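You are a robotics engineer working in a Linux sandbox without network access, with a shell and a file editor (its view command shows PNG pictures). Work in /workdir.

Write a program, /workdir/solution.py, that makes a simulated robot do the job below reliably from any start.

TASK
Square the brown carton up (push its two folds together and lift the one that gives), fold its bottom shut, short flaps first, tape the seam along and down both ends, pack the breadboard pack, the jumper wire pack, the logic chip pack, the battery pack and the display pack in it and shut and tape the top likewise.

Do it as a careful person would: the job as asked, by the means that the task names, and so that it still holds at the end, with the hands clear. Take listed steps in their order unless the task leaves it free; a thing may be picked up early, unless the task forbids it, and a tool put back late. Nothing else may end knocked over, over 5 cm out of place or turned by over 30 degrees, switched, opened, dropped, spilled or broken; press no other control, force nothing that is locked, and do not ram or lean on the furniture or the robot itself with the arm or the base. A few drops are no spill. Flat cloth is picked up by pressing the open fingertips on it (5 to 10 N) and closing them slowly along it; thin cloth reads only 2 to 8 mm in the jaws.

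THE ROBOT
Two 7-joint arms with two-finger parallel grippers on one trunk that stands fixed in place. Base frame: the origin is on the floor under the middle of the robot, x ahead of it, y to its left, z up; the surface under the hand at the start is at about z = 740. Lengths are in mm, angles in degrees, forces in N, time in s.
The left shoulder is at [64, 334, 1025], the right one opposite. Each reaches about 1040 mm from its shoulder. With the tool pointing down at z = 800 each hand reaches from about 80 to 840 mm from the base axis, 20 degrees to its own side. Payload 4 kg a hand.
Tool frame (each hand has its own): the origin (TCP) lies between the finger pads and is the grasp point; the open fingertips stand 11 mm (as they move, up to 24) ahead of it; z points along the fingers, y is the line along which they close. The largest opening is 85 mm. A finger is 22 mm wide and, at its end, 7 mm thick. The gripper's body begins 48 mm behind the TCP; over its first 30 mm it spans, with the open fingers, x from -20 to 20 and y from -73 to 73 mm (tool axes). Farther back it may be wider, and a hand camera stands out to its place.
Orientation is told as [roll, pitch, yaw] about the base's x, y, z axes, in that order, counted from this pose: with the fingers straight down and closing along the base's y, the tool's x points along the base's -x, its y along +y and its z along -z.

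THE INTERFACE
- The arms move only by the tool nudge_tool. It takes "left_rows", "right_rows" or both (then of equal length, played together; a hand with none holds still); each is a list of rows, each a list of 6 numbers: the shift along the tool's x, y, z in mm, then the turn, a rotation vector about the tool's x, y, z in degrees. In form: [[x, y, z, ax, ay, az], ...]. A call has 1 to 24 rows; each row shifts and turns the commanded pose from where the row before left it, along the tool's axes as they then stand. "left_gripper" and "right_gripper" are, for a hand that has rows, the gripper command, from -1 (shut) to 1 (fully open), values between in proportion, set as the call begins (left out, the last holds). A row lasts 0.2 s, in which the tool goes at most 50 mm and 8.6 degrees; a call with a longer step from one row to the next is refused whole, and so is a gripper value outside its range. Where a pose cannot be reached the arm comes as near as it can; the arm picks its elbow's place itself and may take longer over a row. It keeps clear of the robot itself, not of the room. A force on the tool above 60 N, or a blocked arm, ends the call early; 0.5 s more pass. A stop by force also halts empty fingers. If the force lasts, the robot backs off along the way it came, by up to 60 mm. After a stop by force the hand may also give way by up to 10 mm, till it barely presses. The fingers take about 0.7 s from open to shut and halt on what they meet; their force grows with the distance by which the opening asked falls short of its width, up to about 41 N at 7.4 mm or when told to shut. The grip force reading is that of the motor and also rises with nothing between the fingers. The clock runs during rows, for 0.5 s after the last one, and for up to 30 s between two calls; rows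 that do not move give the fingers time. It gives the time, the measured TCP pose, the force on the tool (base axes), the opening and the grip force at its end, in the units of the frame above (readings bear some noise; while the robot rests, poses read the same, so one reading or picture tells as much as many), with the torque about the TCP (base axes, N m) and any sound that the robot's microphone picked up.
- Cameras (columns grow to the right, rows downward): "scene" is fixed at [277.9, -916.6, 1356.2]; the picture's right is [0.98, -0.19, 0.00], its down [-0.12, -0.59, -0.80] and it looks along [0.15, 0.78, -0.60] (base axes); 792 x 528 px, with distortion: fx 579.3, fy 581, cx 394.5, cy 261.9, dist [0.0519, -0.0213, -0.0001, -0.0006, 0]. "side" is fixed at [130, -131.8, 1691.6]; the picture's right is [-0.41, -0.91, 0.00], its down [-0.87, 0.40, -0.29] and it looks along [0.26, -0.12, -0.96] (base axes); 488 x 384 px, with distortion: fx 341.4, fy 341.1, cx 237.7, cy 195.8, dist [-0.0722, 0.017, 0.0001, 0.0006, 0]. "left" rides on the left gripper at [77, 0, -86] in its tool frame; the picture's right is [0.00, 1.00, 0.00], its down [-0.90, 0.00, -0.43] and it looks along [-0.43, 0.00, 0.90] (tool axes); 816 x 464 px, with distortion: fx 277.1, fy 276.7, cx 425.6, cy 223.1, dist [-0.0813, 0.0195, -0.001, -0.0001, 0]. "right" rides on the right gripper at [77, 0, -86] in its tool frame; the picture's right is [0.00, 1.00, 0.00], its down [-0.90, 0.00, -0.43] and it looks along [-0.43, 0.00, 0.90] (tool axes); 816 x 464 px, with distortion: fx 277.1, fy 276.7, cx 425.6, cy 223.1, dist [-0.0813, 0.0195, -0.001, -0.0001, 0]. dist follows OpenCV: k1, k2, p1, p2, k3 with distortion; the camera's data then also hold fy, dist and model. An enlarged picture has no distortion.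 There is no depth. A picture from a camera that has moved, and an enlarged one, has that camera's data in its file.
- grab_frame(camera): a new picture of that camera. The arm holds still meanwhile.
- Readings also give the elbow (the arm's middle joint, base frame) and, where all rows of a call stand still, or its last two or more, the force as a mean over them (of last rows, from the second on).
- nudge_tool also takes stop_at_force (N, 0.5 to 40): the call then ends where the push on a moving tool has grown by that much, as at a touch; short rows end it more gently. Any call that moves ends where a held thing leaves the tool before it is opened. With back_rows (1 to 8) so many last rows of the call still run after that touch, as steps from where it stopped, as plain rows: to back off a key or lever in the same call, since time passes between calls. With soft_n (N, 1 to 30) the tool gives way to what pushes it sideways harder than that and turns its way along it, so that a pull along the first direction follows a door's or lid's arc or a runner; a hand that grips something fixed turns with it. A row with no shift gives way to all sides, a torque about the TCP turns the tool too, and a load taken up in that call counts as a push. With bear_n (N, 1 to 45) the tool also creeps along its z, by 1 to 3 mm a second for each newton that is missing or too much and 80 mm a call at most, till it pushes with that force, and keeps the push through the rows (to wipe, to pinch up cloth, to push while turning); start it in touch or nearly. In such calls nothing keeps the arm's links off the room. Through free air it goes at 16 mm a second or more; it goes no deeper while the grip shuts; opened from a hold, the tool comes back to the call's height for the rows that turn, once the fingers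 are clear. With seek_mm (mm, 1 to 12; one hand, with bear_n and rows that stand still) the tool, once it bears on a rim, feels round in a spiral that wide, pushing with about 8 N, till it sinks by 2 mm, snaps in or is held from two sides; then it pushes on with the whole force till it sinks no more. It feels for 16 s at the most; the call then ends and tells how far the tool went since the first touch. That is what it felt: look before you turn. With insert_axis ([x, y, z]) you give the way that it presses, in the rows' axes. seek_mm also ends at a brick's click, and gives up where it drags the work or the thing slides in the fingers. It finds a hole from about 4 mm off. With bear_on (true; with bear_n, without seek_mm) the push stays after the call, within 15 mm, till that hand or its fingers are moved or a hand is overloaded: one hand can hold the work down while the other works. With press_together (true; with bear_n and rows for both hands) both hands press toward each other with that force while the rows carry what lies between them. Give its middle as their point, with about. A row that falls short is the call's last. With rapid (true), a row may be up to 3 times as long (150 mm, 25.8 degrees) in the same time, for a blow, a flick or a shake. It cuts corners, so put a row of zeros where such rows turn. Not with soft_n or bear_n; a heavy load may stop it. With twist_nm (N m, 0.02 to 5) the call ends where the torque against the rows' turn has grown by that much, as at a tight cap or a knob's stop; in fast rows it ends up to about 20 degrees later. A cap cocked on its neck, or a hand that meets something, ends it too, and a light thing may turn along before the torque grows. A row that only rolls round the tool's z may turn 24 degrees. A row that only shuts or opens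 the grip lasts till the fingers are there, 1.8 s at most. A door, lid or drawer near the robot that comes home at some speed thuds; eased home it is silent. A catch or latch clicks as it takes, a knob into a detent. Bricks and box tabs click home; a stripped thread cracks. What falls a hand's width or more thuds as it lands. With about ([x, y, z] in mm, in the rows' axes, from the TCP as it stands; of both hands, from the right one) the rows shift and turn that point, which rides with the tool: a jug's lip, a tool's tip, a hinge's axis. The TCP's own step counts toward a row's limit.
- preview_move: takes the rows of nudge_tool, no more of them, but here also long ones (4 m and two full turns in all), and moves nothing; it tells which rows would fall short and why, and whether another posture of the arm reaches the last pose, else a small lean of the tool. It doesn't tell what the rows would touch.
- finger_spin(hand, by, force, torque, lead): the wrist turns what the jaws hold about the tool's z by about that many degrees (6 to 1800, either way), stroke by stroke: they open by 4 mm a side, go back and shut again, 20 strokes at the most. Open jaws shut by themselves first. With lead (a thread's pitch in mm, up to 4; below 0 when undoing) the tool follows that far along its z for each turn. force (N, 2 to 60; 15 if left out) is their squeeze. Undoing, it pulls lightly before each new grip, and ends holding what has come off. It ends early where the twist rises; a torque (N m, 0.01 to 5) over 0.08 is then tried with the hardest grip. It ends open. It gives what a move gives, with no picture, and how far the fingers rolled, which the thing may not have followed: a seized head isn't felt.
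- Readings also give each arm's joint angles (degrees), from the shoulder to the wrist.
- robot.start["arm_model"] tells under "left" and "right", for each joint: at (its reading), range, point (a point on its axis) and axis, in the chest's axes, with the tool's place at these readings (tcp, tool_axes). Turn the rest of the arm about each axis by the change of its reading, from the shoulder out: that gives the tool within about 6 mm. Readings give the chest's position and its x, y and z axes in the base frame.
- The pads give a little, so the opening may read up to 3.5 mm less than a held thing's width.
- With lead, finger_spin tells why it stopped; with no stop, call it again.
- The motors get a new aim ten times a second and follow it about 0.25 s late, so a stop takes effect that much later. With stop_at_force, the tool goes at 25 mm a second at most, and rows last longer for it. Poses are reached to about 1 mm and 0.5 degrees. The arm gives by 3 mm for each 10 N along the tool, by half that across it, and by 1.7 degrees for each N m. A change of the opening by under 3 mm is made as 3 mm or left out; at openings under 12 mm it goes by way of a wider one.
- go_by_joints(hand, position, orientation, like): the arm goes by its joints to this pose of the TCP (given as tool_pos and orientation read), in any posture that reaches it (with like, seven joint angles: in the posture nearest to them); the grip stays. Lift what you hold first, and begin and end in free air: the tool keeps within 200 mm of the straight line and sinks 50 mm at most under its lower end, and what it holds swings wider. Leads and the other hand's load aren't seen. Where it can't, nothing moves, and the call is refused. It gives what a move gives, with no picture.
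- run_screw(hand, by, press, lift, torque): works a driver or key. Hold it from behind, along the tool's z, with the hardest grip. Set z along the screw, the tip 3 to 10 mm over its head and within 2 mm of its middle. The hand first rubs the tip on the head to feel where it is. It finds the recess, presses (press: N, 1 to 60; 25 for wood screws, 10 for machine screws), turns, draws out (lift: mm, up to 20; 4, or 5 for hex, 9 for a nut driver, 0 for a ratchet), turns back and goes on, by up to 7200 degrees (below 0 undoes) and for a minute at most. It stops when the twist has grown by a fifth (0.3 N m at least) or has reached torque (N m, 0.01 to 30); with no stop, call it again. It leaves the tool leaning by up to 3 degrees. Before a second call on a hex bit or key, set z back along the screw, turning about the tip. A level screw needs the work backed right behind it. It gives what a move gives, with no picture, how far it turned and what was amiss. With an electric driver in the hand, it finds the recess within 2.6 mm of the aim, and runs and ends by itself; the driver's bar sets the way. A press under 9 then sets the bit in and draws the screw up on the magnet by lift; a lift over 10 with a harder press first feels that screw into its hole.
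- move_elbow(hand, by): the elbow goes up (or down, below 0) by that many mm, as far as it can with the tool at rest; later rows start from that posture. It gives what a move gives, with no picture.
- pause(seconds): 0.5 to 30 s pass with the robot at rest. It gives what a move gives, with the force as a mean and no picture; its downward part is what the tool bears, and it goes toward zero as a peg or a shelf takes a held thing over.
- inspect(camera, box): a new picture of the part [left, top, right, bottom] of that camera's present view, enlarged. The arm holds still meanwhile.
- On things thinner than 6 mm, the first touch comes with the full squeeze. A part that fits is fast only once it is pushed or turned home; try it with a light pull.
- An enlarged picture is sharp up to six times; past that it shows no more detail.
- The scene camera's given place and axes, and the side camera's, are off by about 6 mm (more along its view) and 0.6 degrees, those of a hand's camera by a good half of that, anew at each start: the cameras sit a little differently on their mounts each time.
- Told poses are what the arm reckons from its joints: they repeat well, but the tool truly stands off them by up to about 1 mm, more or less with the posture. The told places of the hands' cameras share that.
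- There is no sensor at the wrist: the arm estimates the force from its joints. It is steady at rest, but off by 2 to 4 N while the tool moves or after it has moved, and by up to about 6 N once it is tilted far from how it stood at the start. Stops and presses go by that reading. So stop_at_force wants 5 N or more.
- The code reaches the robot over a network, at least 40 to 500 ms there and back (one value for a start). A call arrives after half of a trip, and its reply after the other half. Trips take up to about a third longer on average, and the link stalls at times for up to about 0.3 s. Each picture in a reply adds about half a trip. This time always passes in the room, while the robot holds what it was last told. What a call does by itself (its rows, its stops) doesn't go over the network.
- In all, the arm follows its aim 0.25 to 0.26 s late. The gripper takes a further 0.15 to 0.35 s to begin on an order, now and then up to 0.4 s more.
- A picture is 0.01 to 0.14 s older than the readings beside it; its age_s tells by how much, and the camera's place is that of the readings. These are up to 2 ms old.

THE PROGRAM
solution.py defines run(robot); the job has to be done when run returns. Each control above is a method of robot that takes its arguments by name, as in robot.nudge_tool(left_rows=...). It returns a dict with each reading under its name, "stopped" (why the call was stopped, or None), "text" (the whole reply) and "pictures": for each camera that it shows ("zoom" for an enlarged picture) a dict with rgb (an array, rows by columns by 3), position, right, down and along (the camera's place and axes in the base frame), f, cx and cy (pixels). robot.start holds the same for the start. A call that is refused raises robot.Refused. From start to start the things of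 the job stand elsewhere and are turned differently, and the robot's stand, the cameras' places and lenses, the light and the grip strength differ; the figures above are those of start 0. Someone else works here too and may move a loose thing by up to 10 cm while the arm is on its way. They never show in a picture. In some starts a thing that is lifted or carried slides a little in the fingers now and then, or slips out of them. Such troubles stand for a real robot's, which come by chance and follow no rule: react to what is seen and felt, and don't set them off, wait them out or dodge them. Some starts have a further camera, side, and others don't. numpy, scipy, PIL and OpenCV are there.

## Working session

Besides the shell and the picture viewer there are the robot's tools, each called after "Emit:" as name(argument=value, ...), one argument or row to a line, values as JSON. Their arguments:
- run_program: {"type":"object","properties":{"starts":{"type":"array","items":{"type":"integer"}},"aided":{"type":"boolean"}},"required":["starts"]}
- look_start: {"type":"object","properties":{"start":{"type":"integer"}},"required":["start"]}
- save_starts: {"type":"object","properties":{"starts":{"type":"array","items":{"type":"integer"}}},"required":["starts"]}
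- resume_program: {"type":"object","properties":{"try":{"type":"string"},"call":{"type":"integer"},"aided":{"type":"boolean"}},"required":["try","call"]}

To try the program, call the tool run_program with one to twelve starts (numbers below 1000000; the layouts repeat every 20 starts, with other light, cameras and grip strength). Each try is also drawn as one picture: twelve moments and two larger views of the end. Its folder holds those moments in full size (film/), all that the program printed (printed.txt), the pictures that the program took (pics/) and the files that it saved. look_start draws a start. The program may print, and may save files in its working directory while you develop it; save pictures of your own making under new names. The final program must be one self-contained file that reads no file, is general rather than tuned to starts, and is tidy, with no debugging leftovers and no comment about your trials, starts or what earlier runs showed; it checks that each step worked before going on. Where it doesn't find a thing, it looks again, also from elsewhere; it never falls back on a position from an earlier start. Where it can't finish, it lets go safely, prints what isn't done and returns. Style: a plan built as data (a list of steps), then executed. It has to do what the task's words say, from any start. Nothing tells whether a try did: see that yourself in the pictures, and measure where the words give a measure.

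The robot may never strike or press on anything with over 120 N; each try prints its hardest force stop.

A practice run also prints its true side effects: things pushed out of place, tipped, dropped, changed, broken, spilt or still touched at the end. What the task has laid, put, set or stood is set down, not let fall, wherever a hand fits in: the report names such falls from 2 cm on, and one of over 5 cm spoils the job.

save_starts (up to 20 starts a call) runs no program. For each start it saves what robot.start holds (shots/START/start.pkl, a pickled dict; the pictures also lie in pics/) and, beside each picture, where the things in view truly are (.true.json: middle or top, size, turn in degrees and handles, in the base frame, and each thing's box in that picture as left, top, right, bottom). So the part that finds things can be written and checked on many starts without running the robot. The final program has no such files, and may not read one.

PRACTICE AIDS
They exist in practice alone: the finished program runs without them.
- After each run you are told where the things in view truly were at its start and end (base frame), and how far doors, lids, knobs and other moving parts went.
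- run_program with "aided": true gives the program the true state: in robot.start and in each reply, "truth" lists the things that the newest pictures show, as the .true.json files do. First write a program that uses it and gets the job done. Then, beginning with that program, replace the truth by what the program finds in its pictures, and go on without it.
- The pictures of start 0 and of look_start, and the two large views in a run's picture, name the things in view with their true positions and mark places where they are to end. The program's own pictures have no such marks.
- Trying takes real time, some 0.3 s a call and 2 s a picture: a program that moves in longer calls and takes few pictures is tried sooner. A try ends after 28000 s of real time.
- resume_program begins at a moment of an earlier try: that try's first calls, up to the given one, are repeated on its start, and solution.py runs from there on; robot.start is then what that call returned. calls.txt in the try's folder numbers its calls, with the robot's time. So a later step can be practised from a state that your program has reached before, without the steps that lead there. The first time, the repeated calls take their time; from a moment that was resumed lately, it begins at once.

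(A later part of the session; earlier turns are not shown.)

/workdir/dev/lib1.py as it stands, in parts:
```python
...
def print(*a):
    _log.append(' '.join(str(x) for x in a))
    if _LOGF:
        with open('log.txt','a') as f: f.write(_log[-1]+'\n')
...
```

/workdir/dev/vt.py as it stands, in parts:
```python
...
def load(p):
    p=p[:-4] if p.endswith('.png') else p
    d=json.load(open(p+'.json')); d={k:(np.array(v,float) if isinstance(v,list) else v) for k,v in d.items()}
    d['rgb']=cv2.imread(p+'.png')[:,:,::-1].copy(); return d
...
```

View /workdir/view/a.png

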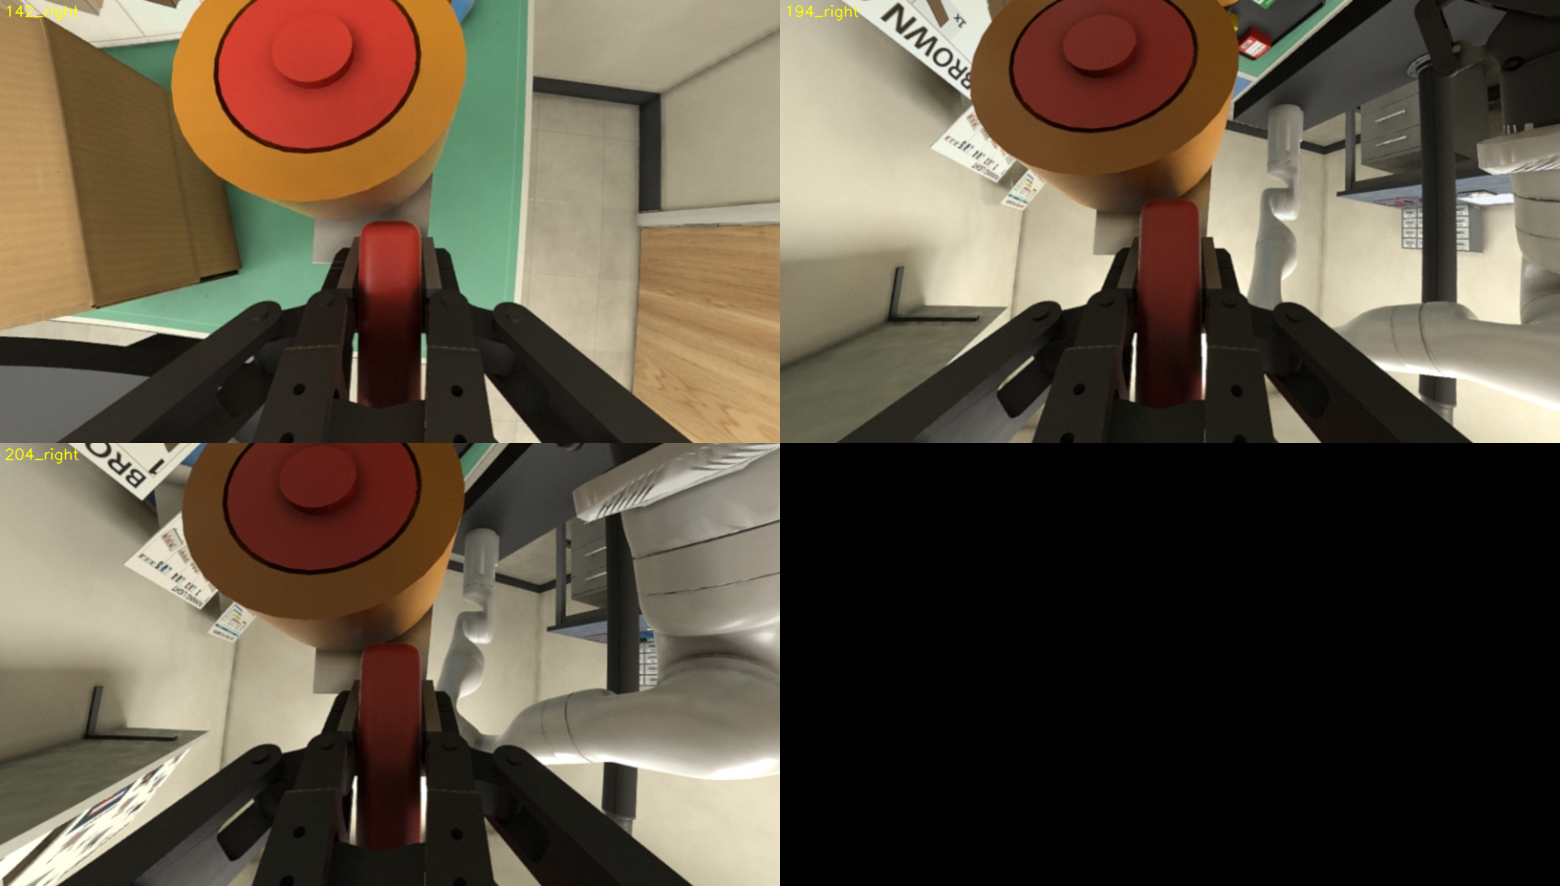

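```bash
cd /workdir
cat runs/032_start17/pics/134_right.json | head -c 900; echo; ./py - <<'EOF'
import pickle,numpy as np,cv2,json
np.set_printoptions(precision=2,suppress=True,linewidth=170)
K=pickle.load(open('runs/032_start17/kept.pkl','rb'))
for k in K:
    if k['kind']=='gun': print(k['n'],k['truth'].get('red tape gun'))
s=pickle.load(open('shots/0/start.pkl','rb')); print({k:(v if k!='rgb' else v.shape) for k,v in s['pictures']['left'].items()})
# colours over starts: mat, carton, in each camera
for i in range(20):
    s=pickle.load(open('shots/%d/start.pkl'%i,'rb')); o='%2d'%i
    for c in ('left','right'):
        im=s['pictures'][c]['rgb'].astype(float); R,G,B=im.transpose(2,0,1)
        g=(G>R*1.15)&(G>B*1.05)&(G>60); b=(R>G*1.15)&(R<G*1.45)&(G>B*1.2)&(G<B*1.9)&(R>90); r=(R>G*2.2)&(R>100)
        o+=' |'+c[0]+' '.join(str(np.median(im[m],0).astype(int)) if m.sum()>200 else '-' for m in (g,b,r))
    print(o, list(s['pictures']))
EOF
```

```text
{"position": [386.4, -532.7, 1080.8], "right": [0.1225, -0.9925, 0.0013], "down": [-0.9894, -0.1223, -0.0784], "along": [0.0779, 0.0084, -0.997], "f": 277.1, "cx": 425.6, "cy": 223.1, "fy": 276.7, "dist": [-0.0813, 0.0195, -0.001, -0.0001, 0], "model": "radial", "age_s": 0.039}
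49 {'name': 'red tape gun', 'centre': [404.0, -518.0, 769.0], 'size': [307.0, 125.0, 58.0], 'yaw': 5.0, 'tilt': 0, 'foot_top_z': [740.0, 798.0], 'handles': [[313.0, -543.0, 769.0]]}
51 {'name': 'red tape gun', 'centre': [404.0, -518.0, 769.0], 'size': [307.0, 125.0, 58.0], 'yaw': 5.0, 'tilt': 0, 'foot_top_z': [740.0, 798.0], 'handles': [[313.0, -543.0, 769.0]]}
{'position': array([ 298.3,   -7.3, 1062.3]), 'right': array([-0.,  1., -0.]), 'down': array([0.9 , 0.  , 0.43]), 'along': array([ 0.43, -0.  , -0.9 ]), 'f': 277.1, 'cx': 425.6, 'cy': 223.1, 'fy': 276.7, 'dist': array([-0.08,  0.02, -0.  , -0.  ,  0.  ]), 'model': 'radial', 'age_s': 0.046, 'rgb': (464, 816, 3)}
 0 |l[102 144 106] [195 147  94] [146  53  21] |r[117 166 125] [202 156  99] [215  72  52] ['scene', 'right', 'left', 'side']
 1 |l[ 75 117  87] [146 114  71] [148  46  28] |r[63 98 72] [132 100  62] [152  44  32] ['scene', 'right', 'left', 'side']
 2 |l[ 93 140 107] [184 144  94] [192  74  61] |r[ 95 141 111] [173 137  91] [181  57  44] ['scene', 'right', 'left', 'side']
 3 |l[64 98 70] [136 103  63] [128  56  15] |r[ 86 129  95] [170 130  82] [194  60  46] ['scene', 'right', 'left', 'side']
 4 |l[ 84 126  99] [161 123  81] [161  52  30] |r[ 72 111  85] [138 108  70] [159  50  40] ['scene', 'right', 'left', 'side']
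 5 |l[ 63 100  73] [134 104  64] [150  49  37] |r[ 85 125  92] [154 117  71] [171  50  35] ['scene', 'right', 'left', 'side']
 6 |l[ 89 138 106] [184 147  98] [139  52  40] |r[ 94 137 105] [193 148  97] [183  56  41] ['scene', 'right', 'left', 'side']
 7 |l[ 81 122  91] [166 127  82] [170  52  37] |r[ 71 106  79] [144 109  69] [170  51  39] ['scene', 'right', 'left', 'side']
 8 |l[ 87 129  89] [169 127  76] [135  55   8] |r[ 92 140 100] [169 132  80] [181  56  39] ['scene', 'right', 'left', 'side']
 9 |l[ 88 131 103] [159 126  84] [122  47  14] |r[104 159 128] [177 143  98] [212  70  57] ['scene', 'right', 'left', 'side']
10 |l[60 90 61] [133  96  60] [158  52  22] |r[ 72 105  75] [146 109  67] [165  47  33] ['scene', 'right', 'left', 'side']
11 |l[ 67 101  73] [167 142 104] [141  42  23] |r[ 75 117  88] [129 101  63] [152  47  34] ['scene', 'right', 'left', 'side']
12 |l[56 87 63] [165 142 105] [136  39  21] |r[ 80 118  85] [159 120  73] [171  49  35] ['scene', 'right', 'left', 'side']
13 |l[ 77 115  87] [147 112  71] [145  54  37] |r[ 79 117  89] [148 113  71] [166  49  36] ['scene', 'right', 'left', 'side']
14 |l[ 76 110  78] [156 115  71] [154  53  20] |r[112 164 121] [214 166 105] [195  70  41] ['scene', 'right', 'left', 'side']
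15 |l[ 77 113  80] [167 122  74] [151  54  20] |r[ 79 118  86] [159 120  74] [170  51  35] ['scene', 'right', 'left', 'side']
16 |l[ 79 116  89] [149 112  72] [154  49  21] |r[ 72 107  78] [146 109  68] [163  50  38] ['scene', 'right', 'left', 'side']
17 |l[ 88 133  95] [175 137  84] [184  58  41] |r[ 87 133 102] [162 130  85] [175  57  44] ['scene', 'right', 'left', 'side']
18 |l[ 74 113  81] [157 120  74] [137  48  19] |r[ 73 110  78] [149 113  68] [175  52  38] ['scene', 'right', 'left', 'side']
19 |l[59 95 69] [122  94  58] [154  53  41] |r[ 71 109  84] [135 103  66] [153  45  34] ['scene', 'right', 'left', 'side']
```

```bash
cd /workdir; ls; ls src dev; wc -l src/*
```

```text
build
dev
pics
py
runs
shots
solution.py
src
start0
view
dev:
col.py
dry.py
dry2.py
e1.py
e10.py
e11.py
e12.py
e13.py
e14.py
e15.py
e16.py
e17.py
e18.py
e19.py
e2.py
e20.py
e21.py
e3.py
e4.py
e5.py
e6.py
e7.py
e8.py
e9.py
ik3.py
kin.py
kin2.py
last.sh
lay.py
lib0.py
lib1.py
m1.py
m2.py
mont.py
opt1.py
vt.py

src:
a_base.py
b_model.py
c_truth.py
d_job.py
z_dev.py
  272 src/a_base.py
   63 src/b_model.py
   10 src/c_truth.py
  231 src/d_job.py
   77 src/z_dev.py
  653 total
```

```bash
cd /workdir; cat src/a_base.py src/b_model.py src/c_truth.py
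```

```text
"""Square a flat carton, tape its bottom shut, pack five packs in it and tape its top shut.

Lengths are in mm, angles in degrees, forces in N. Poses are 4x4 matrices in the base frame.
"""
import re

import cv2
import numpy as np
from scipy.optimize import least_squares
from scipy.spatial.transform import Rotation

TABLE = 740.0
HANDS = ('left', 'right')
SIDE = {'left': 1, 'right': -1}
SHOULDER = {'left': np.array([64., 334., 1025.]), 'right': np.array([64., -334., 1025.])}
WRIST = 310.0       # from the grasp point back to the wrist
FINGER = 11.0       # half the width of a finger
OPEN = 85.0


class Trouble(Exception):
    """A step did not go as it should."""


class Dropped(Trouble):
    """A held thing has left the fingers."""


# ---------------------------------------------------------------- geometry

inv = np.linalg.inv
norm = np.linalg.norm
DOWN = np.diag([-1., 1., -1.])


def cos(a):
    return np.cos(np.radians(a))


def sin(a):
    return np.sin(np.radians(a))


def wrap(a, period=360):
    return (a + period / 2) % period - period / 2


def heading(v):
    return float(np.degrees(np.arctan2(v[1], v[0])))


def Rx(a):
    return np.array([[1, 0, 0], [0, cos(a), -sin(a)], [0, sin(a), cos(a)]])


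def Ry(a):
    return np.array([[cos(a), 0, sin(a)], [0, 1, 0], [-sin(a), 0, cos(a)]])


def Rz(a):
    return np.array([[cos(a), -sin(a), 0], [sin(a), cos(a), 0], [0, 0, 1]])


def T(position=(0, 0, 0), rotation=None):
    pose = np.eye(4)
    pose[:3, 3] = position
    if rotation is not None:
        pose[:3, :3] = rotation
    return pose


def at(frame, points):
    """Points given in a frame, in that frame's parent."""
    return np.asarray(points, float) @ frame[:3, :3].T + frame[:3, 3]


def raised(pose, height):
    return T([0, 0, height]) @ pose


def step_between(a, b):
    """The shift and the turn from pose a to pose b, in a's axes."""
    d = inv(a) @ b
    return np.r_[d[:3, 3], Rotation.from_matrix(d[:3, :3]).as_rotvec(degrees=True)]


def swing(lean, toward):
    return Rz(toward) @ Ry(lean) @ Rz(-toward)


def attitude(facing, lean=0., toward=0.):
    """Tool axes with the camera on the side `facing` and the wrist leaning toward `toward`."""
    return swing(lean, toward) @ Rz(facing + 180) @ DOWN


def lean_and_facing(pose):
    """The inverse of attitude(), with the lean as a vector."""
    up = -pose[:3, 2]
    lean, toward = np.degrees(np.arccos(np.clip(up[2], -1, 1))), heading(up)
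    return lean * np.array([cos(toward), sin(toward)]), heading(swing(lean, toward).T @ pose[:3, 0])


def tip_ahead(opening):
    """How far the fingertips stand ahead of the grasp point."""
    return 11 + 57.15 * (np.sqrt(1 - (opening / 114.3 - 0.087) ** 2) - 0.754)


def tips_at(point, axes, opening):
    """The pose that has the middle of the fingertips at a point."""
    return T(np.asarray(point, float) - axes[:, 2] * tip_ahead(opening), axes)


def touching(point, normal, axes, opening):
    """The pose whose foremost fingertip edge lies at a point of a surface with this normal."""
    normal = np.asarray(normal, float)
    shift = sum(axes[:, i] * half * np.tanh(6 * axes[:, i] @ normal)
                for i, half in ((0, FINGER), (1, opening / 2 + 7)))
    return tips_at(np.asarray(point, float) + shift, axes, opening)


# ---------------------------------------------------------------- the arms

class Arms:
    """Moves the hands through lists of poses and keeps the newest readings."""

    def __init__(self, robot):
        self.robot = robot
        self.now = robot.start
        self.aimed = {}                         # the commanded poses
        self.facing = {}                        # their facing, counted on past a full turn
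        self.bearing = {}                       # poses with which a hand keeps pressing
        self.holding = {h: 0 for h in HANDS}    # the width of what a hand holds
        self.sounds = []
        for hand in HANDS:
            self.take_stock(hand)

    def call(self, name, **args):
        try:
            reply = getattr(self.robot, name)(**args)
        except self.robot.Refused as refusal:
            raise Trouble('%s was refused: %s' % (name, refusal))
        if 'left_tool_pos' in reply:
            self.now = reply
        self.sounds += re.findall(r'heard: (.*)', reply['text'])
        dev.called(self, name, reply)  #dev
        return reply

    def pose(self, hand):
        turn = Rotation.from_euler('xyz', self.now[hand + '_orientation'], degrees=True)
        return T(self.now[hand + '_tool_pos'], turn.as_matrix() @ DOWN)

    def force(self, hand):
        return np.array(self.now[hand + '_wrist_force'], float)

    def opening(self, hand):
        return self.now[hand + '_opening']

    def give(self, hand):
        """How far the hand is pushed off its commanded place."""
        return self.pose(hand)[:3, 3] - self.aimed[hand][:3, 3]

    def outward(self, hand, pose):
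        return heading(pose[:3, 3] - SHOULDER[hand])

    def take_stock(self, hand):
        """Read the pose, and from the last joint how far the wrist is wound."""
        self.aimed[hand] = pose = self.pose(hand)
        wound = self.outward(hand, pose) - SIDE[hand] * self.now[hand + '_joint angles'][6]
        self.facing[hand] = wound + wrap(lean_and_facing(pose)[1] - wound)

    def knots(self, hand, poses):
        """Position, lean and facing of each pose, rolling the way that the wrist can."""
        knots, last = [], self.facing[hand]
        for pose in poses:
            lean, facing = lean_and_facing(pose)
            middle = last if abs(wrap(facing - last)) < 30 else self.outward(hand, pose)
            last = middle + wrap(facing - middle)
            knots.append(np.r_[pose[:3, 3], lean, last])
        return knots

    @staticmethod
    def pose_of(knot):
        return T(knot[:3], attitude(knot[5], norm(knot[3:5]), heading(knot[3:5])))

    def divide(self, goals, step, turn):
        """Cut the hands' ways into rows of equal number."""
        count = max(len(poses) for poses in goals.values())
        knots = {h: self.knots(h, [self.aimed[h]] + p + p[-1:] * (count - len(p))) for h, p in goals.items()}
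        ways = {h: k[:1] for h, k in knots.items()}
        for i in range(count):
            rows = 1
            while True:
                parts = {h: np.linspace(k[i], k[i + 1], rows + 1) for h, k in knots.items()}
                need = max(max(norm(p[1, :3] - p[0, :3]) / step, abs(p[1, 5] - p[0, 5]) / 20,
                               max(norm(step_between(self.pose_of(a), self.pose_of(b))[3:])
                                   for a, b in zip(p, p[1:])) / turn) for p in parts.values())
                if need <= 1.001:
                    break
                rows = max(rows + 1, int(rows * need))
            for hand, part in parts.items():
                ways[hand] += list(part[1:])
        return ways

    def move(self, left=None, right=None, lw=None, rw=None, step=45., turn=8., wait=0, **options):
        """Go through poses with either hand or both; lw and rw are openings, set at the outset.

        Returns True if a touch that was asked for ended the move.
        """
        goals, openings = {}, {'left': lw, 'right': rw}
        for hand, poses in (('left', left), ('right', right)):
            if poses is not None:
                self.bearing.pop(hand, None)
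                goals[hand] = list(poses) if isinstance(poses, list) else [poses]
            elif hand in self.bearing or openings[hand] is not None:
                goals[hand] = [self.bearing.get(hand, self.aimed[hand])]
        ways = {h: way + way[-1:] * wait for h, way in self.divide(goals, step, turn).items()}
        grips = {h + '_gripper': float(np.clip(w / 42.5 - 1, -1, 1)) for h, w in openings.items() if w is not None}
        done, total = 0, len(next(iter(ways.values()))) - 1
        while done < total:
            end = min(total, done + 24)
            rows = {}
            for hand, way in ways.items():
                poses = [self.pose_of(knot) for knot in way[done:end + 1]]
                rows[hand + '_rows'] = [step_between(a, b).tolist() for a, b in zip(poses, poses[1:])]
                self.aimed[hand], self.facing[hand] = poses[-1], way[end][5]
            reply = self.call('nudge_tool', **rows, **grips, **options)
            short = 'out of reach' in reply['text']
            if reply['stopped'] or short:
                for hand in HANDS if reply['stopped'] else ways:
                    self.take_stock(hand)
            self.check_holds()
            if short:
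                raise Trouble('a pose was out of reach')
            if reply['stopped'] and 'left the tool' in reply['text']:
                row = min(total, done + int(re.search(r'stopped in row (\d+)', reply['text']).group(1)))
                rest = {h: [self.pose_of(k) for k in way[row:]] for h, way in ways.items() if h not in self.bearing}
                return self.move(**rest, lw=lw, rw=rw, step=max(step, 20.), turn=8.3, **options)
            if reply['stopped'] and 'as was asked' in reply['text']:
                return True
            if reply['stopped']:
                raise Trouble('the arm was stopped: %s' % reply['stopped'])
            done, grips = end, {}
        return False

    def move_one(self, hand, poses=None, opening=None, **options):
        return self.move(**{hand: poses, hand[0] + 'w': opening}, **options)

    def check_holds(self):
        for hand, width in self.holding.items():
            if width and self.opening(hand) < width / 2:
                self.holding[hand] = 0
                raise Dropped('the %s hand lost what it held' % hand)

    def keep_pressing(self, hand):
        self.bearing[hand] = self.aimed[hand]

    def fly(self, hand, pose):
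        """Go to a pose by the joints, into the plain elbow-up posture."""
        outward, side = self.outward(hand, pose), SIDE[hand]
        like = [-side * outward, 20, 0, 85, 0, 70, -side * wrap(lean_and_facing(pose)[1] - outward)]
        angles = Rotation.from_matrix(pose[:3, :3] @ DOWN).as_euler('xyz', degrees=True)
        self.call('go_by_joints', hand=hand, position=pose[:3, 3].tolist(), orientation=angles.tolist(),
                  like=[float(v) for v in like])
        self.take_stock(hand)

    def pause(self, seconds):
        self.call('pause', seconds=seconds)

    def picture(self, camera):
        return self.call('grab_frame', camera=camera)['pictures'][camera]


# ---------------------------------------------------------------- the things

LENGTH, WIDTH = 107.0, 76.5         # from the carton's middle to the middle of its end and long walls
CARD = 1.8                          # half the thickness of the card
FLAP = 75.0
LONG_HINGE, SHORT_HINGE = 46.0, 42.0
LID = LONG_HINGE + CARD             # from the carton's middle to the outside of its shut flaps
ROLLER = 12.0                       # radius of the tape gun's roller
ROLLER_AT = np.array([141.5, -51.5, 0.])
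HANDLE_AT = np.array([-45., -19., 0.])
GUN_HEIGHT = 29.0                   # of the gun's middle, as it lies on its side
TAB = 55.0                          # how far the tape runs down each end


class Carton:
    """The squared carton. Its frame has x across, y along the seam and z toward the end being worked on."""

    def __init__(self, frame):
        self.frame = frame
        self.skew = 0.0
        self.flaps = np.zeros(4)        # how far each is folded in: left, right (long), near, far (short)
        self.under = np.zeros(4)        # those of the other end

    def top(self):
        """The frame of the upper flaps' outside, once they are shut."""
        return self.frame @ T([0, 0, LID])

    def points(self):
        return np.array([corner for panel in self.panels() for corner in panel])

    def panels(self):
        """The corners of the four walls and the eight flaps, in the carton's frame."""
        across = WIDTH * np.array([cos(self.skew), sin(self.skew), 0])
        along, z = np.array([0, LENGTH, 0]), np.array([0, 0, 1.])
        end_out = np.array([-sin(self.skew), cos(self.skew), 0])
        walls = [(-across, along, np.array([-1., 0, 0]), LONG_HINGE, 1.0),
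                 (across, along, np.array([1., 0, 0]), LONG_HINGE, 1.0),
                 (-along, across, -end_out, SHORT_HINGE, 0.94), (along, across, end_out, SHORT_HINGE, 0.94)]
        panels = []
        for i, (middle, half, out, hinge, share) in enumerate(walls):
            panels.append([middle + a * half + b * hinge * z for a, b in ((-1, -1), (1, -1), (1, 1), (-1, 1))])
            for sign, fold in ((1, self.flaps[i]), (-1, self.under[i])):
                root, reach = middle + sign * hinge * z, FLAP * (sign * z * cos(fold) - out * sin(fold))
                panels.append([root + a * share * half + b * reach for a, b in ((-1, 0), (1, 0), (1, 1), (-1, 1))])
        return panels

    def rest_height(self, axes):
        """The height of the middle when the carton, turned like this, touches the table."""
        heights = self.points() @ axes[2]
        low = heights < heights.min() + 1
        return TABLE - heights.min() + (CARD if low.sum() > 8 else 0)


def gun_grip(lean=30.):
    """The tool's pose in the gun's frame (x to the nose, z up as it lies) when it holds the handle."""
    return T(HANDLE_AT, attitude(0, lean, 180))


def gun_upright(u, z, lean):
    """The gun's pose in the frame of the carton's top, with its roller at (0, u, z)."""
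    return T([0, u, z], Rx(-lean) @ Ry(90)) @ T(-ROLLER_AT)


class Eyes:
    def __init__(self, arms): self.arms=arms
    def find_carton(self, c):
        self.arms.picture('left'); dev.keep('carton',c)
        if not dev.dry: dev.true_carton(c)
    def find_gun(self, g):
        self.arms.picture('right'); dev.keep('gun',g)
        return g if dev.dry else dev.true_gun()
```

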